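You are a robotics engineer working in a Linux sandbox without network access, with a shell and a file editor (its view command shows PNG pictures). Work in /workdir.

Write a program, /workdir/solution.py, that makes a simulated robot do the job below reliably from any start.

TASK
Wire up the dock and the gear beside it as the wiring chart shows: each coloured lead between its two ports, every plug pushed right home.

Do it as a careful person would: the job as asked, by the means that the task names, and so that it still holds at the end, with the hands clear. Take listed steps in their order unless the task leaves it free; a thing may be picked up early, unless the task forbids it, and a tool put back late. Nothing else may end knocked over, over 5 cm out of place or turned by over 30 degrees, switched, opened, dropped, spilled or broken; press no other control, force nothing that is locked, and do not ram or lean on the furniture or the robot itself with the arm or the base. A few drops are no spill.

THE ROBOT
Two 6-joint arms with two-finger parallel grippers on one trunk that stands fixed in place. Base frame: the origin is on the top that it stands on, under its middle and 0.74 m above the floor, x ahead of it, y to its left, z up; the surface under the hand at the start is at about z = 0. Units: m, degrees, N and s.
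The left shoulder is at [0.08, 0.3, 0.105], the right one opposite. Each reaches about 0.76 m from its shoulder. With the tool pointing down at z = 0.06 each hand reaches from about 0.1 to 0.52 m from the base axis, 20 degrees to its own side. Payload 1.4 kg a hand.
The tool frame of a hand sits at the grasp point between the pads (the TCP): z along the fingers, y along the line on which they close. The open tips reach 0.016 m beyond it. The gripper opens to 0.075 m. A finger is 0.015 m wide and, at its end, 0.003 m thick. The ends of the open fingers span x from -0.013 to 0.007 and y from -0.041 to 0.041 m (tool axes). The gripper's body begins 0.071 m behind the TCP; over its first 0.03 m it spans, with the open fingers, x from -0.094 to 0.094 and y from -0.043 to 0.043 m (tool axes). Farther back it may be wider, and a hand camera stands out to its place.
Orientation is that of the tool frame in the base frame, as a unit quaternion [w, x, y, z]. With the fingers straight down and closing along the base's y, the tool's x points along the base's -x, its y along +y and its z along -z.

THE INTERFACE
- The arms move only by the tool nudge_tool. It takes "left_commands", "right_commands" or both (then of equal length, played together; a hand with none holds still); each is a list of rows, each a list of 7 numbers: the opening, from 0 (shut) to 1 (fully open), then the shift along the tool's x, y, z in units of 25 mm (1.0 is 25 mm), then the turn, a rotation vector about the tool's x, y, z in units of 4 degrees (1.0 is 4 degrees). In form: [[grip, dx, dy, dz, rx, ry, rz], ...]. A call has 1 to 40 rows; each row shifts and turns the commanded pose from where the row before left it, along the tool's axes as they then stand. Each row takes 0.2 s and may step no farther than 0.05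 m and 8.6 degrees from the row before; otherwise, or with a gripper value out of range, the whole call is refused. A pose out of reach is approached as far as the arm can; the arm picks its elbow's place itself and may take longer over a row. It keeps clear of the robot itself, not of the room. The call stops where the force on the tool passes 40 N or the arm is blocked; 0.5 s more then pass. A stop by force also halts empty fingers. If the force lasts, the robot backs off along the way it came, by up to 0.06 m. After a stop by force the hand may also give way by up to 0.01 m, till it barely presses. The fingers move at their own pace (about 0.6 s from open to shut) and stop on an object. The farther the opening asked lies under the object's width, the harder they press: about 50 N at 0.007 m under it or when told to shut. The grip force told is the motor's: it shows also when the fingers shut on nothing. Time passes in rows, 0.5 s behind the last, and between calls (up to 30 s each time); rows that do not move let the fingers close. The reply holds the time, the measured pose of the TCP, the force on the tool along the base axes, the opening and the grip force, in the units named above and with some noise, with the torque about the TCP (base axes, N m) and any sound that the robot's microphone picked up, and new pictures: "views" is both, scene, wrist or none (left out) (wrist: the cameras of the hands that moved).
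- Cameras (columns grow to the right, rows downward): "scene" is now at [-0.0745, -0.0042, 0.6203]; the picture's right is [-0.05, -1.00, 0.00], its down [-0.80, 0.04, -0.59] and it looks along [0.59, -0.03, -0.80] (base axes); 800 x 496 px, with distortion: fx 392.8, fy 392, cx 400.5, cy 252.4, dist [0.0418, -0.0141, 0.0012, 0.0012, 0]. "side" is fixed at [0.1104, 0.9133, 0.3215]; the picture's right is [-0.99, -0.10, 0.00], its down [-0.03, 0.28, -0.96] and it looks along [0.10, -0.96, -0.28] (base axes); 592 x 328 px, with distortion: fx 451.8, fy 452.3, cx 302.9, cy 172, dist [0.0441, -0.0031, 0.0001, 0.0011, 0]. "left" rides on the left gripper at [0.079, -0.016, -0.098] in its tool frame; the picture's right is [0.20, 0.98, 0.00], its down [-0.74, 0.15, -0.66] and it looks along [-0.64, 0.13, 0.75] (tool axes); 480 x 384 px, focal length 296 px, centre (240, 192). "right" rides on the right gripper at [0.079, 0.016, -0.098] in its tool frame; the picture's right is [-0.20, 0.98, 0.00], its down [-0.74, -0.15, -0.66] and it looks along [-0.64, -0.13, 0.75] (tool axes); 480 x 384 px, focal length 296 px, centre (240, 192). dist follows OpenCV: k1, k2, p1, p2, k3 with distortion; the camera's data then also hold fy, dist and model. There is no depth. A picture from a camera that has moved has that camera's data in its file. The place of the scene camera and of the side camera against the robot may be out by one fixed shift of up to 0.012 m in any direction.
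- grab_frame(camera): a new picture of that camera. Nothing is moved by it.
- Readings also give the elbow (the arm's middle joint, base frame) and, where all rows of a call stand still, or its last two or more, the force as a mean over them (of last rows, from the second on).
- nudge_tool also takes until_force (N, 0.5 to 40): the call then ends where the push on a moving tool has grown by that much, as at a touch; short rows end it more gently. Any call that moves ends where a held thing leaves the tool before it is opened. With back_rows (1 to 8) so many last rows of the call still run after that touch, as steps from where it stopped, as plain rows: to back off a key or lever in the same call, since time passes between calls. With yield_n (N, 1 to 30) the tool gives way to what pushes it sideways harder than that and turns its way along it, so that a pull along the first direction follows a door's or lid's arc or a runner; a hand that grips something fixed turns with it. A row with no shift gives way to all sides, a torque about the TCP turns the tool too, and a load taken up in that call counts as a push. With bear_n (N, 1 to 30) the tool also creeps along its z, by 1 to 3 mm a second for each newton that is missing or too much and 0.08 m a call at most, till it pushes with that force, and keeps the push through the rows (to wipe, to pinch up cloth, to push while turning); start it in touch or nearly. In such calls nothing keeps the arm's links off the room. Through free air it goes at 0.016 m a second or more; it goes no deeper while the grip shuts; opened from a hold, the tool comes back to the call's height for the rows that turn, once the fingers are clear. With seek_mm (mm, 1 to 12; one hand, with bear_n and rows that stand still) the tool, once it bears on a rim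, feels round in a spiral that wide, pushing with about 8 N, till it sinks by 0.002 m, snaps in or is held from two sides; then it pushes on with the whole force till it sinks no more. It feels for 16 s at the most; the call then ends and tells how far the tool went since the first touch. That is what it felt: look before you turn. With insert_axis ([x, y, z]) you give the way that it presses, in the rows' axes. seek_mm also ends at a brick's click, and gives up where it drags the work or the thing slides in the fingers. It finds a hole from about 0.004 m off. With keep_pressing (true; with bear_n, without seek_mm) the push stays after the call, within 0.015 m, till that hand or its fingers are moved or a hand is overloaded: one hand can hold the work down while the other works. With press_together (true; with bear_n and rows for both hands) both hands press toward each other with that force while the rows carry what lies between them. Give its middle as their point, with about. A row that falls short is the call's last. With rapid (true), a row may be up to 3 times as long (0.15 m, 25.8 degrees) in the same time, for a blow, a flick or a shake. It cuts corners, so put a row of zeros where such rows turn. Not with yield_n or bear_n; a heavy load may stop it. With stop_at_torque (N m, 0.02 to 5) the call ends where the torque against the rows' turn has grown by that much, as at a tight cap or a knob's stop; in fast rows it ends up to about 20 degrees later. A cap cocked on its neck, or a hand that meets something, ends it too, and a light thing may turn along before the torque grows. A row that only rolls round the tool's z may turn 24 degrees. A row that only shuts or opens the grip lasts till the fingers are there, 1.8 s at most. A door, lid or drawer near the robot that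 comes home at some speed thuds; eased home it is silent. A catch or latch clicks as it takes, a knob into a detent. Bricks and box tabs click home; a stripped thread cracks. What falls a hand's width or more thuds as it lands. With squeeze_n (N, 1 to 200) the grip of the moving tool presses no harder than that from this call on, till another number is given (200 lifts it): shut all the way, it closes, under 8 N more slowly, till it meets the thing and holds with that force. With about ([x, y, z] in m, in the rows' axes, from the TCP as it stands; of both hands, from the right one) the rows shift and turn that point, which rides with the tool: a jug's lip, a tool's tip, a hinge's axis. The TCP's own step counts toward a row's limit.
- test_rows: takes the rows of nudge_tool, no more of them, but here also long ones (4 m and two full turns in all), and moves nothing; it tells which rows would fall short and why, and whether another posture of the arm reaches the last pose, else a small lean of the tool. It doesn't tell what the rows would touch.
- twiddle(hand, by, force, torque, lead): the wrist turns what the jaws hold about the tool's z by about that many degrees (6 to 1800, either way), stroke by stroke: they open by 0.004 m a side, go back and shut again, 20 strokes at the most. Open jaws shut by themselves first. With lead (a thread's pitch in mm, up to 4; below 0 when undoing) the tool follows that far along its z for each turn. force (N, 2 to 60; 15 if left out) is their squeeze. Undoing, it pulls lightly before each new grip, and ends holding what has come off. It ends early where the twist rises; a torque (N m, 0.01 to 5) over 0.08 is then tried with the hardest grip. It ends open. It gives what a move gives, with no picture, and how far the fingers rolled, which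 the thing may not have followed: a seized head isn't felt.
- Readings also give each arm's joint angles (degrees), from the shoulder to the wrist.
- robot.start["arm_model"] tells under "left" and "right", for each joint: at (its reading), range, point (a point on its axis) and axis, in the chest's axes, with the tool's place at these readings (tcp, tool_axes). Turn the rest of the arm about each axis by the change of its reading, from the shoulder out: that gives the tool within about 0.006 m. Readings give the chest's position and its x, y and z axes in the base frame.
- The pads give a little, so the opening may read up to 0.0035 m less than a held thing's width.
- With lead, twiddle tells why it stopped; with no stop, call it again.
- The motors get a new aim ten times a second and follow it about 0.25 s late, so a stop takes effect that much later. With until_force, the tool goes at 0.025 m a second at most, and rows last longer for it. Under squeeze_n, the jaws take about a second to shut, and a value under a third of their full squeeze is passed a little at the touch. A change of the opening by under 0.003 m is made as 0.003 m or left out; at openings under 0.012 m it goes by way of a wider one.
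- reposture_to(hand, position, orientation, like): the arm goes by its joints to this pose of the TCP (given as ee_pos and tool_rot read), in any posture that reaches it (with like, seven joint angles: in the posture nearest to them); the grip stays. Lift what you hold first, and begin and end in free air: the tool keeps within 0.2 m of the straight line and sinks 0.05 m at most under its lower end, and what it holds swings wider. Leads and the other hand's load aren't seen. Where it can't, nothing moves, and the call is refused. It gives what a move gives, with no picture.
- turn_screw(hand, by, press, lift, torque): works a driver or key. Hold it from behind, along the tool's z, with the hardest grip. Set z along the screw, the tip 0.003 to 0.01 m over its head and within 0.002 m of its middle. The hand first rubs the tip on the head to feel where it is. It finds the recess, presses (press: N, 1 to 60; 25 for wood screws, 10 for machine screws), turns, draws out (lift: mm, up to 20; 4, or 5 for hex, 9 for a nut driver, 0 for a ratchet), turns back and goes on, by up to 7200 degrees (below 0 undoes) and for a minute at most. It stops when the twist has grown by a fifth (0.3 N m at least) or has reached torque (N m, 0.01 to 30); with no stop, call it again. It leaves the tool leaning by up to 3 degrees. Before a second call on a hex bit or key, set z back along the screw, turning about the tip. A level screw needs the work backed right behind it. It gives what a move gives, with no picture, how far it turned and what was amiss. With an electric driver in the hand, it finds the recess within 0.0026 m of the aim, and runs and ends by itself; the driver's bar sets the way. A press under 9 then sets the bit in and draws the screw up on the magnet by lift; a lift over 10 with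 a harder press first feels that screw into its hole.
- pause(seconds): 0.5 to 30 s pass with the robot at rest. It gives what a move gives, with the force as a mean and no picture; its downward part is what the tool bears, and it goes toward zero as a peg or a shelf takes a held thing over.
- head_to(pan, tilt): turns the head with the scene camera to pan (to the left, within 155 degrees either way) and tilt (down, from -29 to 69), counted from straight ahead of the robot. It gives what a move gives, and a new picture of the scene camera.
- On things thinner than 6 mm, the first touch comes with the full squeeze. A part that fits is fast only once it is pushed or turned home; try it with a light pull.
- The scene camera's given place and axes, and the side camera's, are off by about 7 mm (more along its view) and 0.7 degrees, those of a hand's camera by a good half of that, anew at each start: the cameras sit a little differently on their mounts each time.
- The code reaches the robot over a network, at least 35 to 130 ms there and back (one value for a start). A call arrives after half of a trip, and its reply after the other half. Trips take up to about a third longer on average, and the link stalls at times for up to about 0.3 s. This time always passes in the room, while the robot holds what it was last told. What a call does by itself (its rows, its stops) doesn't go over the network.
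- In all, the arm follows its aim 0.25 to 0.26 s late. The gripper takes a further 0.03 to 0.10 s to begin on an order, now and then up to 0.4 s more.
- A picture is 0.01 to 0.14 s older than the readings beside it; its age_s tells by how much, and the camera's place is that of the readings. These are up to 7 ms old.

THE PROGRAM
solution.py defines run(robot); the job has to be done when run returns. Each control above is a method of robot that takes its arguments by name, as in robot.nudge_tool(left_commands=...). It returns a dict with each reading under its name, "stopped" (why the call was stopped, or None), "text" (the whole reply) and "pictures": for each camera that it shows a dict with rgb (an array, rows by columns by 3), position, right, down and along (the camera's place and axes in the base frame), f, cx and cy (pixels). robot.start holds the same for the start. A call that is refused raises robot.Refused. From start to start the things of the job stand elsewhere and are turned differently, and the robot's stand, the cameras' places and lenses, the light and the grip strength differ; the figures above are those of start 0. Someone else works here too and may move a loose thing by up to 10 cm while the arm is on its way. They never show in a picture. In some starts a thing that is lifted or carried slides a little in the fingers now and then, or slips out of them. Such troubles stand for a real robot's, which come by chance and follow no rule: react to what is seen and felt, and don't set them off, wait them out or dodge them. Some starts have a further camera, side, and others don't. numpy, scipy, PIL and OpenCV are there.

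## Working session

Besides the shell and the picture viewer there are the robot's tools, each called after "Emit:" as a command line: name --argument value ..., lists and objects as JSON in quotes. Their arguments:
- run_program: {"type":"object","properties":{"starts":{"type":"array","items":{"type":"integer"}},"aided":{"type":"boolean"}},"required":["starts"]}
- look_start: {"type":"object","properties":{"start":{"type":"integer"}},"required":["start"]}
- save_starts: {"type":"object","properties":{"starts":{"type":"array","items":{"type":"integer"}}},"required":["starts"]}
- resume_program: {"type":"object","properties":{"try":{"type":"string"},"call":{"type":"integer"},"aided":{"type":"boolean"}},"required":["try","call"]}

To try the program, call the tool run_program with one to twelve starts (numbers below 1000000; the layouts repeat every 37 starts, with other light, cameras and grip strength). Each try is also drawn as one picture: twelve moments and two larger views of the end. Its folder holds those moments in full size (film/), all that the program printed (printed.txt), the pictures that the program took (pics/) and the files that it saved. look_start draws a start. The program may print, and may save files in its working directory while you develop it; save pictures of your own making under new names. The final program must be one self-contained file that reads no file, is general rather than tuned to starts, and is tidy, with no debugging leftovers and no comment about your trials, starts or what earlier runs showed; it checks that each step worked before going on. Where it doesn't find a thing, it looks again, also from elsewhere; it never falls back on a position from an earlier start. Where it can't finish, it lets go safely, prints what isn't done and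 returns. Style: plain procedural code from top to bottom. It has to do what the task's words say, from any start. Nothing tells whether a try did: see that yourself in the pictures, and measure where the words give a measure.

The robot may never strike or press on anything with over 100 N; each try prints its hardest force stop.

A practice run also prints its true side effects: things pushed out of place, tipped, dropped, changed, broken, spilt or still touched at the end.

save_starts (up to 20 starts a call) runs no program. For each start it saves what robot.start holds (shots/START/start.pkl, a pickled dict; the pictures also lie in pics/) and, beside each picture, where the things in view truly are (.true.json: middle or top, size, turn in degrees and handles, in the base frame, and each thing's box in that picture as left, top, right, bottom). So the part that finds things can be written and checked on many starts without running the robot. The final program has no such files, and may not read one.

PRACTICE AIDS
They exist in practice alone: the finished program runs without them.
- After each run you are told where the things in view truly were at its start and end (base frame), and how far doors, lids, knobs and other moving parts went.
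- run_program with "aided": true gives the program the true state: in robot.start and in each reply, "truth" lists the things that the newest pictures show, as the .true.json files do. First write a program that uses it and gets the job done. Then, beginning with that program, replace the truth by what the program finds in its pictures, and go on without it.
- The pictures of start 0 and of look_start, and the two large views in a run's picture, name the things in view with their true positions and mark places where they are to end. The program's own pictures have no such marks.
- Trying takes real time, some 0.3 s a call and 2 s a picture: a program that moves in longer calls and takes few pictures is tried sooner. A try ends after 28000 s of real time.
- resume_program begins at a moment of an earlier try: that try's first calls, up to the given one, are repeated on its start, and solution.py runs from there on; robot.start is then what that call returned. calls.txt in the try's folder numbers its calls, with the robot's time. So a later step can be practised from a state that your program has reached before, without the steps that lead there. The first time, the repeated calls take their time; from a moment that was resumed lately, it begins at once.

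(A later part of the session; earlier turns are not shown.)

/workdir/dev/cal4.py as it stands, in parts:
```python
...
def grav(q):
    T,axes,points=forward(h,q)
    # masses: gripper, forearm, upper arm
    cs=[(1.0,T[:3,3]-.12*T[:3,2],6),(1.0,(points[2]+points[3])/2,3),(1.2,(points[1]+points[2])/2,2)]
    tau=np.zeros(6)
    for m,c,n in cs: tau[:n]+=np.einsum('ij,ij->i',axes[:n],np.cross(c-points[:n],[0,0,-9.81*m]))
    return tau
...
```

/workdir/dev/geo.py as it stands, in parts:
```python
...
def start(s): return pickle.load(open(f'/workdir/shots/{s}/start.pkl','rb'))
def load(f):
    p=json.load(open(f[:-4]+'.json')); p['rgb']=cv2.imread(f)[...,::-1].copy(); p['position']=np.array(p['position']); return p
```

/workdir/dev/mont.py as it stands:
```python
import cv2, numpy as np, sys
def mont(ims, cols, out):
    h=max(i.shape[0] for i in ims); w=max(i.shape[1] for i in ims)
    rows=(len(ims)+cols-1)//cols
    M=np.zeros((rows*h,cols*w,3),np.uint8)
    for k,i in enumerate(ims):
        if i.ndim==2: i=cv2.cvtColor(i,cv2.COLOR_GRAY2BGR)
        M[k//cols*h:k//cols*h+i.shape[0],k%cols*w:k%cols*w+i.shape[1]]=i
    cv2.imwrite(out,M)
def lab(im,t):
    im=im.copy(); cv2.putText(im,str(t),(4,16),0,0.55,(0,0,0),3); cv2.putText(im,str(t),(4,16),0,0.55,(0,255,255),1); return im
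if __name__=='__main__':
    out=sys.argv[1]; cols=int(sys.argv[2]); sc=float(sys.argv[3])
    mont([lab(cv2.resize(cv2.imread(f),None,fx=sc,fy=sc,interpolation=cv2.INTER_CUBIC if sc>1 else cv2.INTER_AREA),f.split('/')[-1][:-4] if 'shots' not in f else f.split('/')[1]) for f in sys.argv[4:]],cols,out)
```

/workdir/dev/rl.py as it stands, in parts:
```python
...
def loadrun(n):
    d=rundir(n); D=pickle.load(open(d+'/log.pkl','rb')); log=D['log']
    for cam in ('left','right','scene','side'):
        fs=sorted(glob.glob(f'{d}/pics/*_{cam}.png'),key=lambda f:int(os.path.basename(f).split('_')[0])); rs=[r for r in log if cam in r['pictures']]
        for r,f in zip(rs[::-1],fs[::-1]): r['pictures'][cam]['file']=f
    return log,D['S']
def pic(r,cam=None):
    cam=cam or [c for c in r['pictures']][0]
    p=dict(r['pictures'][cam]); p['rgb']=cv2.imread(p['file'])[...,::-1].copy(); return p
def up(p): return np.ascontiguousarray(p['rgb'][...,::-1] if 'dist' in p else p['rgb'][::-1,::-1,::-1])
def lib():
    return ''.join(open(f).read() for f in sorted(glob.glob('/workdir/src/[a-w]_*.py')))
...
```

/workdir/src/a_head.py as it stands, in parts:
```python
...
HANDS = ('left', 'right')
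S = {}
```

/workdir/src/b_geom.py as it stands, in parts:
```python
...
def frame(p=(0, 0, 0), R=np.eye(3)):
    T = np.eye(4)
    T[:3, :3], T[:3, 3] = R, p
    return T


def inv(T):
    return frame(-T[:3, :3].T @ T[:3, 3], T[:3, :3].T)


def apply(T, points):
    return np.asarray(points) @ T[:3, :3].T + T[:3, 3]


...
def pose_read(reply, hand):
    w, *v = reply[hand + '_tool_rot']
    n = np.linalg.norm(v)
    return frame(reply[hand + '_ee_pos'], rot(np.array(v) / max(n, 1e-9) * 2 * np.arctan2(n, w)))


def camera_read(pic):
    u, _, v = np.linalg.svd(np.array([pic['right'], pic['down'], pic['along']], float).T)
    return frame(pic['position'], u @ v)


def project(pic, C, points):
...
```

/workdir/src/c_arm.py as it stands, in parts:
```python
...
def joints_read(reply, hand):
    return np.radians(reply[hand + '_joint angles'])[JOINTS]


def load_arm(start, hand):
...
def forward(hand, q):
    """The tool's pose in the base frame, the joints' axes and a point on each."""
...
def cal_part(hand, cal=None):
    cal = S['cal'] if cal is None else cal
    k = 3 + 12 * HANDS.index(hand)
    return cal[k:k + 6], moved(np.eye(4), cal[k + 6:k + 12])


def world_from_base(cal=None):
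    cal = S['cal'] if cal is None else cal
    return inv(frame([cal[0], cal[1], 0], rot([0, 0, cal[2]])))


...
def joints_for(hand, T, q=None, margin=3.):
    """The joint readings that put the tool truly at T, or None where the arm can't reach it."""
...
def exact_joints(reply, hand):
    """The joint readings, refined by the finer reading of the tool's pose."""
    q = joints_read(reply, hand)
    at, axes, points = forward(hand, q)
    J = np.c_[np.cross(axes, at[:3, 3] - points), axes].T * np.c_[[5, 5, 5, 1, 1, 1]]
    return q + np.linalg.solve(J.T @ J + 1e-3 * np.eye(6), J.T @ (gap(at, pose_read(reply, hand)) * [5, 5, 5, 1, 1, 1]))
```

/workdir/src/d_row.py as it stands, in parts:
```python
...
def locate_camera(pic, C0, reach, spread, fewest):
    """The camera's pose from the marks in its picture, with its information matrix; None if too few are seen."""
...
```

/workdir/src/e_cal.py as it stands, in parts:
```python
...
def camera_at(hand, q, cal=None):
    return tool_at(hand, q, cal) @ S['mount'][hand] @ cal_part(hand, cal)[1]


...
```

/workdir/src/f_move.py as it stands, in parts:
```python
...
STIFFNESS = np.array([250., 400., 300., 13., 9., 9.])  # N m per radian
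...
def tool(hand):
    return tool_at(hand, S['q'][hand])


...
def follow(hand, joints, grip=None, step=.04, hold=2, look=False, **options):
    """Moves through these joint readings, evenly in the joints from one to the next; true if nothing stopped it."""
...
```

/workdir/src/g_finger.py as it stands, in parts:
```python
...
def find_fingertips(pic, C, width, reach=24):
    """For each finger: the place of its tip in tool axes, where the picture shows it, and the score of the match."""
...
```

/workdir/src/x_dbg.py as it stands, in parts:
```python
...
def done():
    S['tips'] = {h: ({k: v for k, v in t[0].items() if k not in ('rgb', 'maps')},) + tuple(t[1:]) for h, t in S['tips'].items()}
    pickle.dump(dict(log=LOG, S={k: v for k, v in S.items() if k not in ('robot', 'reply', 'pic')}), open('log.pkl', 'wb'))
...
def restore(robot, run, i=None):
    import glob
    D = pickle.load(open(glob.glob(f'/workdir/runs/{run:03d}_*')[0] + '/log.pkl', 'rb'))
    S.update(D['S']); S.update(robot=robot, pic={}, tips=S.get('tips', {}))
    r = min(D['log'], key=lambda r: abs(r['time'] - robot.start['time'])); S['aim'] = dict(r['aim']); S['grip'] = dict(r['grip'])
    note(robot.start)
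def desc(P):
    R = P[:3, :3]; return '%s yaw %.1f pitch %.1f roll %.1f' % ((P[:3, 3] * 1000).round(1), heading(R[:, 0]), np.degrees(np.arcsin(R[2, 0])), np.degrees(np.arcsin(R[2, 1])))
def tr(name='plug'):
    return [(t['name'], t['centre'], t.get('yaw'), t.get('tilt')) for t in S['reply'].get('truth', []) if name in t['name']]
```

```bash
cd /workdir; cat dev/fing2.py | head -50; python3 - <<'E'
import sys; sys.path.insert(0,'dev')
from rl import *
exec(lib())
np.set_printoptions(precision=2, suppress=True, linewidth=170)
R={h:[] for h in HANDS}
for s in range(37):
    st=pickle.load(open(f'shots/{s}/start.pkl','rb'))
    for h in HANDS:
        p=st['pictures'][h]; M=inv(pose_read(st,h))@camera_read(p)
        f=find_fingertips(p,M,st[h+'_width'])
        if min(x[2] for x in f)>.9: R[h].append(np.r_[s,M[:3,3]*1000,np.concatenate([x[1]-project(p,M,x[0])[0] for x in f]),p['f']])
for h in HANDS:
    a=np.array(R[h]); print(h,len(a),a.mean(0),a.std(0)); print(a[:3])
E
```

```text
from rl import *
exec(lib())
np.set_printoptions(precision=2,suppress=True,linewidth=170)
D={h:[[],[]] for h in HANDS}; Ms={h:[] for h in HANDS}
for s in range(37):
    st=pickle.load(open(f'../shots/{s}/start.pkl','rb'))
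    for h in HANDS:
        p=st['pictures'][h]; M=inv(pose_read(st,h))@camera_read(p)
        f=find_fingertips(p,M,st[h+'_width'])
        for k,(tip,uv,sc) in enumerate(f):
            if sc>.8:
                r=M[:3,:3]@[(uv[0]+.5-p['cx'])/p['f'],(uv[1]+.5-p['cy'])/p['f'],1]; X=M[:3,3]+r*(tip[2]-M[2,3])/r[2]
                D[h][k].append(np.r_[(X-tip)[:2]*1000,sc])
        if min(f[0][2],f[1][2])>.85:
            m=least_squares(lambda m:(project(p,M@moved(np.eye(4),np.r_[m[:3]/1000,0,0,m[3]/1000]),[t[0] for t in f])-[t[1] for t in f]).ravel(),np.zeros(4)).x
            Ms[h].append(np.r_[M[:3,:3]@m[:3],m[3]])
for h in HANDS:
    for k in (0,1):
        d=np.array(D[h][k]); print(h,k,len(d),d.mean(0),np.median(d,0),d.std(0))
    d=np.array(Ms[h]); print(len(d),d.mean(0),d.std(0))
print(np.array(Ms['left']))
log,S0=loadrun(8)
for r in log:
    for h in HANDS:
        if h in r['pictures'] and r[h+'_width']>.07: print(h,[(t[1],round(float(t[2]),2)) for t in find_fingertips(pic(r,h),S0['mount'][h],r[h+'_width'])])
left 5 [ 21.    78.9  -16.2  -98.49   5.4    0.37   4.37   0.79 296.1 ] [9.9  0.46 0.28 0.09 8.6  1.71 6.42 2.51 0.  ]
[[  2.    79.29 -15.93 -98.41  10.77   0.59   6.62   0.55 296.1 ]
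 [ 21.    79.44 -16.15 -98.58  17.79   3.11  15.9    4.34 296.1 ]
 [ 25.    78.28 -15.87 -98.44  -2.33  -1.97   1.23  -1.11 296.1 ]]
right 4 [ 13.25  78.96  16.59 -96.74  -2.22  -0.56   1.28  -1.05 296.1 ] [8.17 0.97 1.06 0.49 7.78 2.06 9.8  2.94 0.  ]
[[  2.    77.97  16.64 -95.89   3.1   -3.32  10.96  -5.83 296.1 ]
 [ 12.    80.51  16.85 -96.97  -5.84   1.55  -5.22   1.36 296.1 ]
 [ 14.    78.35  17.91 -97.     6.92   1.29  10.72   1.39 296.1 ]]
```

```bash
cd /workdir; python3 - <<'E'
import pickle,glob,numpy as np
np.set_printoptions(precision=2, suppress=True, linewidth=200)
D,arm=pickle.load(open(glob.glob('runs/013*/d.pkl')[0],'rb'))
q0=D[0][1]
print('start lag',np.degrees(D[0][1]-D[0][2]))
for j in range(6):
    rows=[d for d in D if d[0]==f'j{j}']
    print(j,'cmd',np.degrees([d[1][j]-q0[j] for d in rows])); print('  lag',np.degrees([d[1][j]-d[2][j] for d in rows]))
for d in D:
    if d[0]=='push': print(np.degrees(d[1]-d[2]),d[3]['left_contact_force'],d[3]['left_moment'])
print(D[3][3]['text'])
E
```

```text
start lag [ 0.16 -0.08 -0.09 -0.5   0.65  0.55]
0 cmd [ 1.   2.   3.   4.   3.5  3.   2.5  2.   1.5  1.   0.5  0.  -0.5 -1.  -2.  -1.5 -1.  -0.5  0.   0.5  1.   0. ]
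  lag [ 0.14  0.31  0.11  0.08  0.02 -0.01  0.04 -0.08 -0.06  0.01 -0.28  0.01 -0.01 -0.25  0.08  0.25  0.39  0.42  0.24  0.42  0.1   0.18]
1 cmd [ 1.   2.   3.   4.   3.5  3.   2.5  2.   1.5  1.   0.5  0.  -0.5 -1.  -2.  -1.5 -1.  -0.5  0.   0.5  1.   0. ]
  lag [ 0.12  0.43  0.48  0.43  0.08 -0.11 -0.36  0.05 -0.2  -0.24 -0.41 -0.08 -0.32 -0.32 -0.24  0.2   0.23  0.21  0.27  0.16 -0.02 -0.18]
2 cmd [ 1.   2.   3.   4.   3.5  3.   2.5  2.   1.5  1.   0.5  0.  -0.5 -1.  -2.  -1.5 -1.  -0.5  0.   0.5  1.   0. ]
  lag [ 0.27  0.25  0.13  0.48  0.21  0.44  0.34  0.16  0.2   0.26  0.24  0.22 -0.08 -0.46  0.21 -0.1   0.09  0.18  0.29  0.47  0.45  0.27]
3 cmd [ 1.   2.   3.   4.   3.5  3.   2.5  2.   1.5  1.   0.5  0.  -0.5 -1.  -2.  -1.5 -1.  -0.5  0.   0.5  1.   0. ]
  lag [ 0.43  0.75  0.48  0.65  0.31 -0.4  -0.68 -0.62 -0.8  -0.59 -0.76 -0.99 -0.69 -0.85 -0.72  0.1   0.56  0.24  0.86  0.38  0.88 -0.08]
4 cmd [ 1.   2.   3.   4.   3.5  3.   2.5  2.   1.5  1.   0.5  0.  -0.5 -1.  -2.  -1.5 -1.  -0.5  0.   0.5  1.   0. ]
  lag [ 0.85  0.83  0.52  0.48  0.07 -0.45 -0.29 -0.62 -0.65 -0.58 -0.51 -0.43 -0.45 -0.36 -0.55  0.18  0.49  0.69  0.78  0.94  1.04 -0.12]
5 cmd [ 1.   2.   3.   4.   3.5  3.   2.5  2.   1.5  1.   0.5  0.  -0.5 -1.  -2.  -1.5 -1.  -0.5  0.   0.5  1.   0. ]
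  lag [ 1.09  0.98  0.88  0.67  0.12 -0.27 -0.16 -0.02 -0.39 -0.21 -0.13 -0.17 -0.56 -0.25 -0.44  0.    0.45  0.56  1.11  0.74  1.24  0.28]
[ 0.16  0.28 -0.77 -0.09 -0.61 -0.47] [-4.2, 1.7, 0.8] [0.06, 0.03, 0.12]
[ 0.11  0.28 -0.59 -0.04 -0.5  -0.51] [-4.5, 1.5, 0.2] [0.01, 0.0, 0.07]
[ 0.07  0.37 -0.47  0.32 -0.52 -0.45] [-3.9, 1.2, -0.8] [-0.01, -0.08, 0.07]
[-0.15  0.7  -0.37 -1.31 -0.37 -0.67] [-12.8, 1.6, 7.2] [-0.03, -0.43, 0.11]
[-0.36  1.15 -0.1  -4.51  0.17 -0.71] [-21.5, 0.8, 18.8] [0.04, -0.88, 0.15]
[-0.68  1.11  0.3  -7.75  0.56 -1.07] [-26.4, 0.9, 22.1] [0.02, -1.08, 0.21]
[-0.22  0.34  0.24 -5.2   0.88 -0.35] [-9.2, -1.2, 10.5] [0.13, -0.38, 0.06]
[ 0.33 -0.34  0.17 -0.58  0.48  0.66] [5.9, -1.9, -0.1] [0.03, 0.1, -0.09]
[ 0.31 -0.35 -0.22 -0.16  0.53  0.74] [4.7, -1.5, -0.3] [0.02, 0.13, -0.05]
time: 7.0
left_ee_pos: [0.4007, 0.1215, 0.0597]
left_tool_rot: [0.339, 0.027, 0.941, -0.008]
left_contact_force: [-0.5, 1.1, -0.1]
left_moment: [0.06, 0.03, -0.06]
left_width: 0.0
left_gripper_force: 35.4
left_joint angles: [33.0, 4.9, 0.0, 120.2, 19.2, 108.6, 23.7]
left_elbow: [0.0958, 0.2771, 0.368]
right_ee_pos: [0.3997, -0.2969, 0.1307]
right_tool_rot: [0.004, 0.004, 1.0, 0.004]
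right_contact_force: [-1.5, 0.8, -1.0]
right_moment: [0.0, -0.01, 0.02]
right_width: 0.0749
right_gripper_force: 0.0
right_joint angles: [0.2, 24.8, 0.0, 72.9, 81.8, 89.5, 0.7]
right_elbow: [0.1908, -0.2999, 0.3449]
left joints allow a turn about the tool's z of: [150.0, -90.0]
chest position: [-0.0002, 0.0001, 0.105]
chest axes: [[1.0, 0.0, 0.0], [0.0, 1.0, 0.0], [0.0, 0.0, 1.0]]
head pan, tilt: [-2.8, 53.5]
```

```bash
cd /workdir; cat > src/t6.py <<'E'
def jac(h,q,p):
    T,axes,points=forward(h,q+cal_part(h)[0]); W=world_from_base(); axes,points=axes@W[:3,:3].T,apply(W,points)
    return np.c_[np.cross(axes,p-points),axes].T
def run(robot):
    restore(robot,14); h='left'; S['verbose']=1; H=S['H'].copy(); D=S['D']; Y=.05
    H[:3,3]+=H[:3,2]*.0015
    def now(): return D@tool(h)@H
    def tip(): return (apply(now(),[.009,0,0])-[0,Y,.03])*1000
    def cmd(x,y,z,F,**kw):
        P=frame([x-.009,Y+y,.03+z]); q=joints_for(h,inv(D)@P@inv(H),S['q'][h],0)
        J=jac(h,q,apply(inv(D)@P,[.009,0,0]))
        return follow(h,[q+J[0]*F/STIFFNESS],hold=0,**kw)
    for dy,dz in ((0,0),(1.5,0),(-1.5,0),(0,1.5),(0,-1.5),(3,0),(0,3),(0,-3)):
        goal=np.array([dy,dz])/1000; c=goal.copy()
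        cmd(-.006,*c,-3); cmd(-.006,*c,0)
        for x in (-.004,-.003,-.002,-.001):
            cmd(x,*c,0); c+=.5*(goal-tip()[1:]/1000)
        s='%s pre %s'%((dy,dz),tip().round(1))
        for x,F in ((.001,1),(.002,2),(.003,3),(.004,4)):
            cmd(x,*c,F,look=F==4); s+=' | %s %s'%(tip().round(1),np.int32(np.round(S['reply']['left_contact_force'])))
        print(s); fix=locate_camera(S['pic'][h],D@camera_at(h,S['q'][h]),.006,(.002,.01),3)
        if fix: print('     cam',((apply(fix['C']@inv(camera_at(h,S['q'][h]))@tool(h)@H,[.009,0,0])-[0,Y,.03])*1000).round(1),desc(now()),tr('blue plug')[-1][1:])
    done()
E
./mk t6.py
```

```text
(no output)
```

Emit:
resume_program --try "runs/014_start0" --call 26 --aided true

```text
start 0: the program ran to its end; ended at 110 s after 80 calls; force stops 0; side effects: ow blue lead b is still touched; picture: runs/017_start0/film.png
truly, at the start (base frame, m): green lead middle [0.418, 0.267, 0.003]; green plug middle [0.342, 0.387, 0.006], turned 33.0 degrees; green plug middle [0.39, 0.409, 0.006], turned 33.0 degrees; blue lead middle [0.259, 0.239, 0.003]; blue plug middle [0.212, 0.378, 0.006], turned 9.0 degrees; blue plug middle [0.265, 0.378, 0.006], turned 9.0 degrees; red lead middle [0.388, -0.039, 0.003]; red plug middle [0.404, 0.066, 0.006], turned 24.0 degrees; red plug middle [0.455, 0.08, 0.006], turned 24.0 degrees; yellow lead middle [0.232, -0.033, 0.003]; yellow plug middle [0.203, 0.113, 0.007], turned 1.0 degrees; yellow plug middle [0.255, 0.106, 0.007], turned 1.0 degrees; black lead middle [0.309, -0.342, 0.004]; black plug middle [0.233, -0.213, 0.007], turned 18.0 degrees; black plug middle [0.288, -0.207, 0.007], turned 24.0 degrees; purple lead middle [0.337, -0.264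, 0.003]
truly, at the end (base frame, m): green lead middle [0.418, 0.267, 0.003]; green plug middle [0.342, 0.387, 0.006], turned 33.0 degrees; green plug middle [0.39, 0.409, 0.006], turned 33.0 degrees; blue lead middle [0.298, 0.177, 0.006]; blue plug middle [0.213, 0.378, 0.006], turned 20.0 degrees; blue plug middle [0.449, 0.165, 0.03], turned -90.0 degrees; red lead middle [0.388, -0.039, 0.003]; red plug middle [0.404, 0.066, 0.006], turned 24.0 degrees; red plug middle [0.455, 0.08, 0.006], turned 24.0 degrees; yellow lead middle [0.232, -0.033, 0.003]; yellow plug middle [0.203, 0.113, 0.007], turned 1.0 degrees; yellow plug middle [0.255, 0.106, 0.007], turned 1.0 degrees; black lead middle [0.309, -0.342, 0.004]; black plug middle [0.233, -0.213, 0.007], turned 18.0 degrees; black plug middle [0.288, -0.207, 0.007], turned 24.0 degrees; purple lead middle [0.337, -0.264, 0.003]
(0, 0) pre [-3.  -0.8  1.7] | [ 0.8 -0.9  3.9] [-5  3  0] | [ 2.1 -0.6  3.7] [-8  3  0] | [ 2.4 -0.3  3.3] [-9  2  1] | [2.9 0.4 1.2] [-2 -1  0]
     cam [ 2.1 -0.3  0.9] [-6.1 50.3 31.2] yaw 0.5 pitch 0.1 roll -0.2 ([0.447, 0.165, 0.03], -90.0, 91)
(1.5, 0) pre [-4.7  2.4 -1.9] | [1.6 1.4 0.6] [-5  2  0] | [2.1 1.8 0.7] [-2  0  0] | [3.1 1.6 0.9] [-9  2 -2] | [3.3 1.8 1. ] [-7  0  0]
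     cam [2.4 1.  0.2] [-5.7 51.7 31. ] yaw 0.5 pitch 0.2 roll -0.2 ([0.447, 0.166, 0.03], -90.0, 91)
(-1.5, 0) pre [-3.6 -1.4 -0.2] | [ 0.3 -2.4  2.5] [-4  2 -1] | [ 2.4 -2.4  3.5] [-6 -2  3] | [ 2.6 -2.   3.5] [-3 -2  2] | [ 2.9 -1.9  3.8] [-7 -1  1]
     cam [ 1.9 -2.8  2.8] [-6.1 48.1 33.8] yaw 0.1 pitch 0.1 roll -0.2 ([0.447, 0.162, 0.032], -90.0, 91)
(0, 1.5) pre [-2.3 -0.1  1.1] | [ 1.2 -0.2  2.6] [-4  1  0] | [ 2.1 -0.8  3.3] [-8  3  0] | [2.6 0.2 4. ] [-5 -2  1] | [2.8 0.3 4.1] [-6 -2  1]
     cam [ 1.9 -0.7  3. ] [-6.2 50.2 34.1] yaw 0.4 pitch -0.0 roll -0.0 ([0.446, 0.164, 0.033], -90.0, 90)
(0, -1.5) pre [-4.9 -0.1 -1.9] | [ 0.2 -0.1  0.6] [-5  2  0] | [ 2.4 -0.9  0.6] [-8  2  0] | [ 3.2 -0.5  0.6] [-10   3   0] | [4.2 0.2 0.7] [-6 -1  4]
     cam [ 3.3 -0.6  0.1] [-4.8 50.2 30.7] yaw 0.5 pitch 0.1 roll -0.2 ([0.448, 0.164, 0.03], -90.0, 91)
(3, 0) pre [-2.8  4.   1. ] | [0.5 2.8 1.2] [-5  1  0] | [2.5 3.1 1.6] [-8  1  0] | [2.7 3.1 1.8] [-9  2  0] | [2.9 3.1 2. ] [-11   2   1]
     cam [1.9 2.3 1.3] [-6.1 53.  31.9] yaw 0.7 pitch 0.1 roll -0.3 ([0.447, 0.167, 0.031], -89.0, 91)
(0, 3) pre [-4.7  0.3  2.7] | [ 0.1 -0.3  4.9] [-5  2  0] | [2.5 0.  4.8] [-9  3 -1] | [2.6 0.8 4.7] [-1 -3  3] | [2.9 0.4 4.8] [-11   4   1]
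     cam [ 1.9 -0.3  3.9] [-6.1 50.3 34.8] yaw 0.3 pitch -0.3 roll -0.4 ([0.446, 0.165, 0.034], -90.0, 90)
(0, -3) pre [-2.9 -0.9 -2.3] | [ 1.6  0.3 -1. ] [-2  1  1] | [2.6 0.4 0.2] [-5  1  1] | [4.3 0.3 0.4] [-10   2   1] | [4.7 0.8 0.4] [-10   0   4]
     cam [ 4.  -0.4  0.1] [-4.3 50.7 30.3] yaw 0.4 pitch 0.6 roll -0.5 ([0.449, 0.165, 0.03], -90.0, 91)
```

```bash
cd /workdir; cat $(ls -d runs/* | tail -1)/printed.txt | cut -c1-260
```

```text
(0, 0) pre [-3.  -0.8  1.7] | [ 0.8 -0.9  3.9] [-5  3  0] | [ 2.1 -0.6  3.7] [-8  3  0] | [ 2.4 -0.3  3.3] [-9  2  1] | [2.9 0.4 1.2] [-2 -1  0]
     cam [ 2.1 -0.3  0.9] [-6.1 50.3 31.2] yaw 0.5 pitch 0.1 roll -0.2 ([0.447, 0.165, 0.03], -90.0, 91)
(1.5, 0) pre [-4.7  2.4 -1.9] | [1.6 1.4 0.6] [-5  2  0] | [2.1 1.8 0.7] [-2  0  0] | [3.1 1.6 0.9] [-9  2 -2] | [3.3 1.8 1. ] [-7  0  0]
     cam [2.4 1.  0.2] [-5.7 51.7 31. ] yaw 0.5 pitch 0.2 roll -0.2 ([0.447, 0.166, 0.03], -90.0, 91)
(-1.5, 0) pre [-3.6 -1.4 -0.2] | [ 0.3 -2.4  2.5] [-4  2 -1] | [ 2.4 -2.4  3.5] [-6 -2  3] | [ 2.6 -2.   3.5] [-3 -2  2] | [ 2.9 -1.9  3.8] [-7 -1  1]
     cam [ 1.9 -2.8  2.8] [-6.1 48.1 33.8] yaw 0.1 pitch 0.1 roll -0.2 ([0.447, 0.162, 0.032], -90.0, 91)
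(0, 1.5) pre [-2.3 -0.1  1.1] | [ 1.2 -0.2  2.6] [-4  1  0] | [ 2.1 -0.8  3.3] [-8  3  0] | [2.6 0.2 4. ] [-5 -2  1] | [2.8 0.3 4.1] [-6 -2  1]
     cam [ 1.9 -0.7  3. ] [-6.2 50.2 34.1] yaw 0.4 pitch -0.0 roll -0.0 ([0.446, 0.164, 0.033], -90.0, 90)
(0, -1.5) pre [-4.9 -0.1 -1.9] | [ 0.2 -0.1  0.6] [-5  2  0] | [ 2.4 -0.9  0.6] [-8  2  0] | [ 3.2 -0.5  0.6] [-10   3   0] | [4.2 0.2 0.7] [-6 -1  4]
     cam [ 3.3 -0.6  0.1] [-4.8 50.2 30.7] yaw 0.5 pitch 0.1 roll -0.2 ([0.448, 0.164, 0.03], -90.0, 91)
(3, 0) pre [-2.8  4.   1. ] | [0.5 2.8 1.2] [-5  1  0] | [2.5 3.1 1.6] [-8  1  0] | [2.7 3.1 1.8] [-9  2  0] | [2.9 3.1 2. ] [-11   2   1]
     cam [1.9 2.3 1.3] [-6.1 53.  31.9] yaw 0.7 pitch 0.1 roll -0.3 ([0.447, 0.167, 0.031], -89.0, 91)
(0, 3) pre [-4.7  0.3  2.7] | [ 0.1 -0.3  4.9] [-5  2  0] | [2.5 0.  4.8] [-9  3 -1] | [2.6 0.8 4.7] [-1 -3  3] | [2.9 0.4 4.8] [-11   4   1]
     cam [ 1.9 -0.3  3.9] [-6.1 50.3 34.8] yaw 0.3 pitch -0.3 roll -0.4 ([0.446, 0.165, 0.034], -90.0, 90)
(0, -3) pre [-2.9 -0.9 -2.3] | [ 1.6  0.3 -1. ] [-2  1  1] | [2.6 0.4 0.2] [-5  1  1] | [4.3 0.3 0.4] [-10   2   1] | [4.7 0.8 0.4] [-10   0   4]
     cam [ 4.  -0.4  0.1] [-4.3 50.7 30.3] yaw 0.4 pitch 0.6 roll -0.5 ([0.449, 0.165, 0.03], -90.0, 91)
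```

```bash
cd /workdir; cat > dev/stiff2.py <<'E'
import sys; sys.path.insert(0,'dev')
from cal4 import *
X=[];Y=[];Gv=[]
for n in map(int,sys.argv[1:]):
    log,S_=loadrun(n)
    for r in log[2:]:
        q=exact_joints(r,h); T,axes,points=forward(h,q); J=np.c_[np.cross(axes,T[:3,3]-points),axes].T
        Y.append(-J.T@np.r_[r[h+'_contact_force'],r[h+'_moment']]); X.append(r['aim'][h]-q); Gv.append(grav(q))
X,Y,Gv=map(np.array,(X,Y,Gv))
for j in range(6):
    A=np.c_[X[:,j],Gv[:,j],np.ones(len(X))]; c=np.linalg.lstsq(A,Y[:,j],rcond=None)[0]
    print(j,c,'res',np.std(Y[:,j]-A@c).round(3),'sd tau',Y[:,j].std().round(3),'mean',Y[:,j].mean().round(3),'rev K',(Y[:,j].var()/np.cov(X[:,j],Y[:,j])[0,1]).round(1))
E
python3 dev/stiff2.py 15 16 | tail -6;  python3 dev/stiff2.py 17 | tail -6
```

```text
0 [ 3.0399  0.     -0.0265] res 0.334 sd tau 0.335 mean -0.03 rev K 306.6
1 [-3.0914 -0.0966  0.2181] res 0.436 sd tau 0.467 mean -0.128 rev K -352.8
2 [11.657   0.4628 -1.8957] res 1.414 sd tau 1.433 mean -0.232 rev K 557.5
3 [-13.5614   0.0915  -0.1615] res 0.962 sd tau 0.976 mean -0.135 rev K -479.8
4 [-0.4409 -0.0766  0.021 ] res 0.155 sd tau 0.156 mean 0.015 rev K -110.4
5 [0.5098 0.2076 0.0055] res 0.136 sd tau 0.139 mean -0.001 rev K 16.8
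0 [47.3925  0.     -0.1336] res 0.466 sd tau 0.481 mean -0.191 rev K 761.4
1 [-3.4126  1.3023 -6.1371] res 0.461 sd tau 0.474 mean -0.226 rev K -3544.0
2 [ 46.0993 -30.9801 116.3568] res 0.97 sd tau 1.293 mean -1.14 rev K 711.3
3 [  1.2319 -43.0757  19.152 ] res 0.53 sd tau 0.843 mean -0.751 rev K 75.1
4 [ 10.4632 -32.2823   1.087 ] res 0.13 sd tau 0.169 mean 0.073 rev K 35.3
5 [  6.8312 -20.011   -0.4661] res 0.072 sd tau 0.079 mean 0.044 rev K -1502.9
```

```bash
cd /workdir; tail -1 runs/017_start0/calls.txt; cat > src/t6.py <<'E'
def jac(h,q,p):
    T,axes,points=forward(h,q+cal_part(h)[0]); W=world_from_base(); axes,points=axes@W[:3,:3].T,apply(W,points)
    return np.c_[np.cross(axes,p-points),axes].T
def run(robot):
    restore(robot,17); h='left'; S['verbose']=1; H=S['H'].copy(); D=S['D']; Y=.05
    H[:3,3]+=H[:3,2]*.0015
    def now(): return D@tool(h)@H
    def tip(): return (apply(now(),[.009,0,0])-[0,Y,.03])*1000
    def cmd(x,y,z,F,**kw):
        P=frame([x-.009,Y+y,.03+z]); q=joints_for(h,inv(D)@P@inv(H),S['q'][h],0)
        J=jac(h,q,apply(inv(D)@P,[.009,0,0]))
        return follow(h,[q+J[0]*F/STIFFNESS],hold=0,**kw)
    c=tip()[1:]/1000
    for F in (4,7,10,13,16,19,22,25,28,31,20,8,0,-4,-8,-12,-16,-20):
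        ok=cmd(tip()[0]/1000,*c,F,look=True); r=S['reply']
        fix=locate_camera(S['pic'][h],D@camera_at(h,S['q'][h]),.006,(.002,.01),3)
        print(F,tip().round(1),desc(now())[-28:],r['left_contact_force'],r['left_moment'],fix and ((apply(fix['C']@inv(camera_at(h,S['q'][h]))@tool(h)@H,[.009,0,0])-[0,Y,.03])*1000).round(1),tr('blue plug')[-1][1:])
    done()
E
./mk t6.py
```

```text
106 110.3 s nudge_tool
```

Emit:
resume_program --try "runs/017_start0" --call 106 --aided true

```text
start 0: the program ran to its end; ended at 129 s after 18 calls; force stops 0; side effects: ow blue lead b is still touched; picture: runs/018_start0/film.png
truly, at the start (base frame, m): green lead middle [0.418, 0.267, 0.003]; green plug middle [0.342, 0.387, 0.006], turned 33.0 degrees; green plug middle [0.39, 0.409, 0.006], turned 33.0 degrees; blue lead middle [0.259, 0.239, 0.003]; blue plug middle [0.212, 0.378, 0.006], turned 9.0 degrees; blue plug middle [0.265, 0.378, 0.006], turned 9.0 degrees; red lead middle [0.388, -0.039, 0.003]; red plug middle [0.404, 0.066, 0.006], turned 24.0 degrees; red plug middle [0.455, 0.08, 0.006], turned 24.0 degrees; yellow lead middle [0.232, -0.033, 0.003]; yellow plug middle [0.203, 0.113, 0.007], turned 1.0 degrees; yellow plug middle [0.255, 0.106, 0.007], turned 1.0 degrees; black lead middle [0.309, -0.342, 0.004]; black plug middle [0.233, -0.213, 0.007], turned 18.0 degrees; black plug middle [0.288, -0.207, 0.007], turned 24.0 degrees; purple lead middle [0.337, -0.264, 0.003]
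truly, at the end (base frame, m): green lead middle [0.415, 0.262, 0.003]; green plug middle [0.345, 0.382, 0.006], turned 28.0 degrees; green plug middle [0.39, 0.409, 0.006], turned 33.0 degrees; blue lead middle [0.28, 0.179, 0.004]; blue plug middle [0.213, 0.378, 0.006], turned 20.0 degrees; blue plug middle [0.357, 0.177, 0.009], turned -93.0 degrees; red lead middle [0.388, -0.039, 0.003]; red plug middle [0.404, 0.066, 0.006], turned 24.0 degrees; red plug middle [0.455, 0.08, 0.006], turned 24.0 degrees; yellow lead middle [0.232, -0.033, 0.003]; yellow plug middle [0.203, 0.113, 0.007], turned 1.0 degrees; yellow plug middle [0.255, 0.106, 0.007], turned 1.0 degrees; black lead middle [0.309, -0.342, 0.004]; black plug middle [0.233, -0.213, 0.007], turned 18.0 degrees; black plug middle [0.288, -0.207, 0.007], turned 24.0 degrees; purple lead middle [0.337, -0.264, 0.003]
6.4, 2.9, -0.5] [-0.07, 0.16, -0.06] [ 5.5 -0.1  0.1] ([0.45, 0.165, 0.03], -90.0, 90)
13 [9.7 1.6 2.6]  yaw 0.8 pitch 0.1 roll -0.1 [-19.6, 1.4, -1.2] [-0.07, 0.16, 0.01] [ 6.5 -0.1  0.1] ([0.451, 0.165, 0.03], -90.0, 90)
   >> heard: snap
16 [14.5  1.6  3.9]  yaw 1.0 pitch 0.7 roll -0.1 [-20.0, 3.4, -5.7] [-0.12, 0.28, -0.07] [9.5 0.1 0.2] ([0.455, 0.165, 0.03], -89.0, 91)
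19 [15.8  2.7  3.8] ] yaw 0.9 pitch 0.3 roll 0.1 [-29.0, 1.2, -2.8] [-0.03, 0.07, 0.02] [11.   0.2  0.1] ([0.455, 0.165, 0.03], -90.0, 90)
22 [16.4  3.2  3.9] ] yaw 0.8 pitch 0.5 roll 0.1 [-30.4, -1.6, 2.9] [-0.03, 0.08, 0.0] [11.1  0.2  0.1] ([0.456, 0.165, 0.03], -90.0, 90)
   >> stopped in row 1 (left hand): the arm was blocked; the commanded pose is now the measured one
25 [12.1  1.2  1.2]  yaw 0.4 pitch -0.5 roll 0.2 [-3.7, -1.6, 0.4] [0.14, -0.02, -0.02] [11.   0.2  0. ] ([0.456, 0.165, 0.03], -90.0, 90)
   >> stopped in row 4 (left hand): the arm was blocked; the commanded pose is now the measured one
28 [11.8  1.   1.5]  yaw 0.3 pitch 0.1 roll -0.3 [-1.8, -2.2, -0.4] [0.14, 0.09, -0.03] [11.   0.2  0.1] ([0.456, 0.165, 0.03], -90.0, 90)
   >> stopped in row 5 (left hand): the arm was blocked; the commanded pose is now the measured one
31 [12.   0.9  1.8]  yaw 0.2 pitch 0.1 roll -0.5 [-1.5, -1.2, -3.2] [0.07, 0.14, -0.01] [11.   0.2  0.2] ([0.456, 0.165, 0.03], -90.0, 90)
20 [15.6  2.   4.3]  yaw 0.5 pitch 0.8 roll -0.5 [-20.7, 0.7, -3.7] [-0.19, 0.39, -0.1] [11.1  0.2  0.2] ([0.456, 0.165, 0.03], -90.0, 90)
8 [13.5  1.6  2.3] yaw 0.3 pitch -0.3 roll -0.0 [-17.1, 1.8, -2.2] [-0.05, -0.05, -0.04] [11.   0.2  0.1] ([0.456, 0.165, 0.03], -90.0, 90)
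0 [11.5  0.8  1.1] yaw 0.1 pitch -0.5 roll -0.1 [0.9, -2.6, -1.3] [0.05, 0.06, -0.02] [11.   0.2  0.1] ([0.456, 0.165, 0.03], -90.0, 90)
-4 [10.5  0.4  0.9] aw -0.1 pitch -0.4 roll -0.4 [8.8, -3.4, -2.3] [0.06, 0.07, 0.02] [11.   0.2  0.1] ([0.455, 0.165, 0.03], -90.0, 90)
-8 [ 8.1 -0.8 -0.7] aw -0.4 pitch -0.9 roll -0.5 [9.6, -2.8, -1.5] [-0.02, -0.11, 0.01] [10.9  0.2  0.1] ([0.455, 0.165, 0.03], -90.0, 90)
-12 [ 4.7 -2.  -1.5] aw -0.7 pitch -1.3 roll -0.8 [12.6, -4.8, -1.9] [-0.02, -0.19, -0.03] [10.1  0.2  0.1] ([0.454, 0.165, 0.03], -90.0, 90)
   >> heard: pop
-16 [-40.5  10.  -25.5] aw -1.6 pitch -11.0 roll 1.6 [2.7, 1.2, 1.6] [-0.01, -0.01, 0.03] None ([0.407, 0.178, 0.009], -91.0, 80)
-20 [-92.7  10.1 -27. ] aw -2.8 pitch -12.7 roll 1.8 [4.2, -0.3, 5.6] [-0.05, -0.19, -0.02] [-85.4  11.7 -24.6] ([0.357, 0.177, 0.009], -93.0, 79)
```

```bash
cd /workdir; rm -f v/a.png; python3 - <<'E'
import sys; sys.path.insert(0,'dev')
from rl import *
exec(lib())
np.set_printoptions(precision=3, suppress=True, linewidth=170)
st=pickle.load(open('shots/0/start.pkl','rb'))
a=load_arm(st,'left'); print(np.degrees(a['range'])); print(a['points']); print(a['axes']); print(a['tool'][:3,3])
ims=[]
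for s in (0,2):
    st=pickle.load(open(f'shots/{s}/start.pkl','rb'))
    if 'side' in st['pictures']: ims.append(cv2.resize(up(st['pictures']['side']),None,fx=1.6,fy=1.6,interpolation=cv2.INTER_CUBIC))
mont(ims,1,'v/a.png')
E
ls runs/018_start0/film
```

```text
[[-148.  173.]
 [ -88.  118.]
 [   2.  175.]
 [ -88.   88.]
 [   2.  178.]
 [-118.  118.]]
[[0.06  0.3   0.064]
 [0.08  0.3   0.105]
 [0.19  0.299 0.345]
 [0.442 0.298 0.362]
 [0.482 0.298 0.288]
 [0.443 0.298 0.253]]
[[ 0.     0.    -1.   ]
 [ 0.005  1.     0.   ]
 [ 0.005  1.     0.   ]
 [ 0.005  1.     0.   ]
 [ 1.    -0.005  0.009]
 [-0.009  0.009  1.   ]]
[0.4   0.296 0.121]
00_42s.png
01_47s.png
02_58s.png
03_63s.png
04_74s.png
05_79s.png
06_90s.png
07_96s.png
08_108s.png
09_114s.png
10_128s.png
11_129s.png
```

View /workdir/v/a.png

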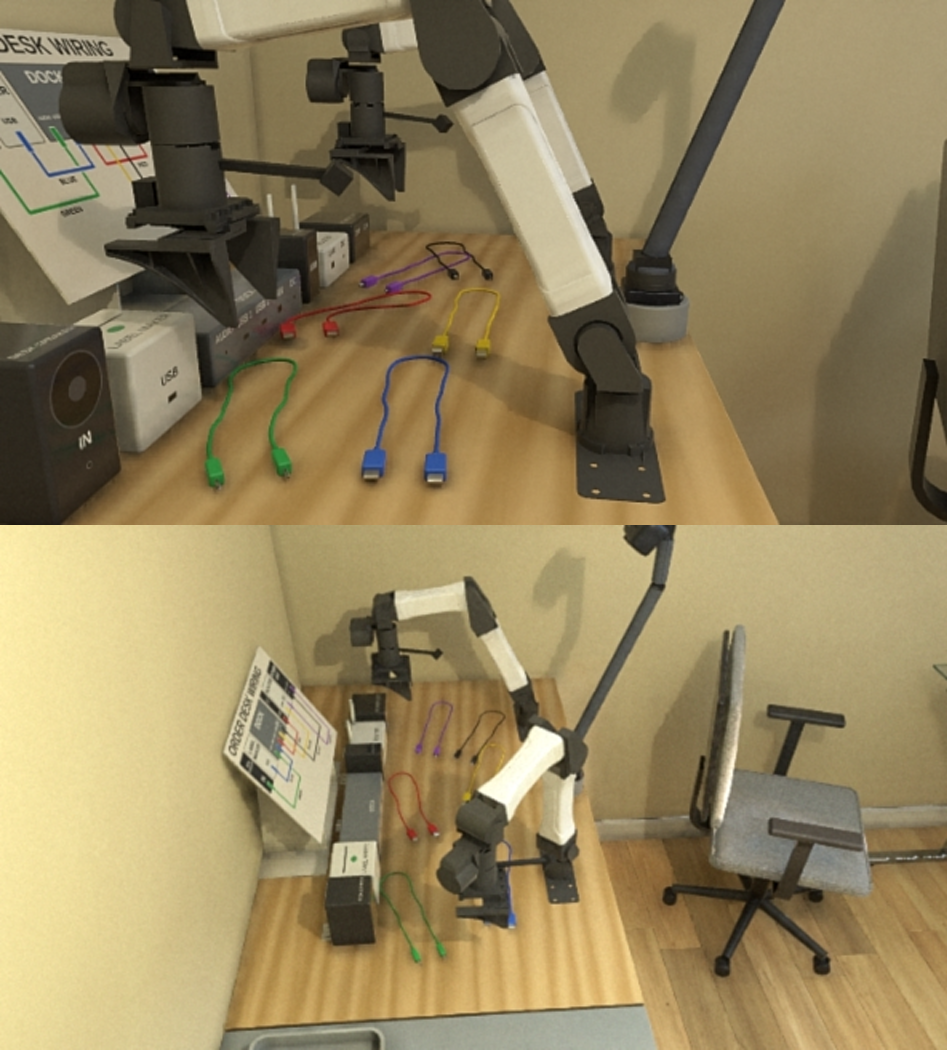

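```bash
cd /workdir; rm -f v/a.png; cat > dev/ov1.py <<'E'
import sys; sys.path.insert(0,'dev')
from rl import *
exec(lib())
np.set_printoptions(precision=3, suppress=True, linewidth=170)
ims=[]; k=2.2
for s,cam,box in ((0,'side',(20,0,250,220)),(0,'scene',(520,10,750,230)),(7,'side',None),(9,'side',None),(13,'side',None),(16,'side',None),(4,'side',None),(6,'side',None)):
    st=pickle.load(open(f'shots/{s}/start.pkl','rb'))
    if cam not in st['pictures']: continue
    S['arm']={h:load_arm(st,h) for h in HANDS}
    p=st['pictures'][cam]; C=camera_read(p); im=cv2.resize(up(p),None,fx=k,fy=k,interpolation=cv2.INTER_CUBIC); im=np.uint8(255*(im/255.)**.6)
    best=None
    for h in HANDS:
        T,axes,pts=forward(h,joints_read(st,h)); sg=1 if h=='right' else -1
        def dot(P,r,col):
            u=(project(p,C,P)[0]+.5)*k; d=(P-C[:3,3])@C[:3,2]; cv2.circle(im,tuple(np.int32(u)),max(2,int(r*p['f']/d*k)),col,1)
        for P in pts[1:]: dot(P,.04,(0,255,0)); dot(P,0,(0,255,0))
        for P in ([0,0,0],[0,0,-.071],[0,0,-.101],[.079,sg*.016,-.098],[-.094,0,-.043]): dot(apply(T,P),0,(0,0,255))
        dot(apply(T,np.array([.079,sg*.016,-.098])-.04*np.array([-.64,-sg*.13,.75])),.018,(255,255,0))
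        d=np.linalg.norm(T[:3,3]-C[:3,3])
        if best is None or d<best[0]: best=d,project(p,C,apply(T,[0,0,-.12]))[0]
    if box is None: u,v=np.int32(np.clip(best[1],115,[477,213])); box=(u-115,v-110,u+115,v+110)
    b=np.int32(np.array(box)*k); ims.append(lab(im[b[1]:b[3],b[0]:b[2]],s))
mont(ims[:4],2,'v/a.png')
E
python3 dev/ov1.py
```

```text
(no output)
```

View /workdir/v/a.png

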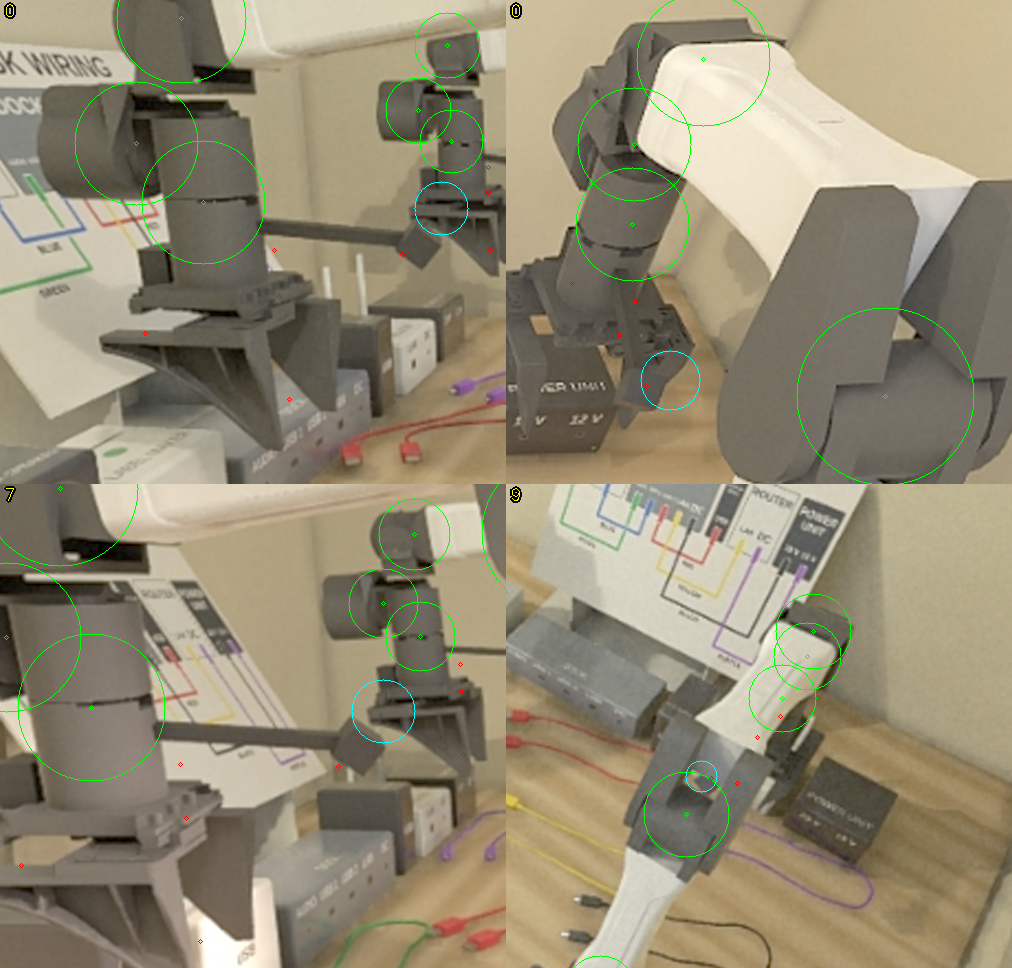

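```bash
cd /workdir; rm -f v/a.png; python3 - <<'E'
import sys; sys.path.insert(0,'dev')
from rl import *
exec(lib())
log,S_=loadrun(15); S.update(S_); h='left'; ims=[]
truth=[('blue',.265,.378,.006,99),('blue',.212,.378,.006,99),('yellow',.255,.106,.007,91),('yellow',.203,.113,.007,91),('green',.342,.387,.006,123)]
for i,q in S['views'][70:]:
    r=log[i]; p=pic(r,h); C=camera_at(h,q)
    for col,x,y,z,yaw in truth:
        u,v=np.int32(project(p,C,[x-.4695,y-.116,z])[0])
        if 55<u<425 and 45<v<339 and np.linalg.norm(C[:3,3]-[x-.4695,y-.116,z])<.2: ims.append((col,lab(cv2.resize(p['rgb'][v-45:v+45,u-55:u+55][::-1,::-1,::-1],None,fx=2.2,fy=2.2,interpolation=cv2.INTER_CUBIC),i)))
print([c for c,_ in ims])
sel=[im for c,im in ims if c=='blue'][4:12:2]+[im for c,im in ims if c=='yellow'][:8]+[im for c,im in ims if c=='green'][:4]
mont(sel,4,'v/a.png')
E
```

```text
['blue', 'blue', 'blue', 'green', 'blue', 'blue', 'green', 'blue', 'blue', 'blue', 'blue', 'blue', 'blue', 'blue', 'blue', 'blue', 'blue', 'blue', 'blue', 'yellow', 'yellow', 'yellow', 'yellow', 'green', 'blue', 'green', 'green', 'green']
```

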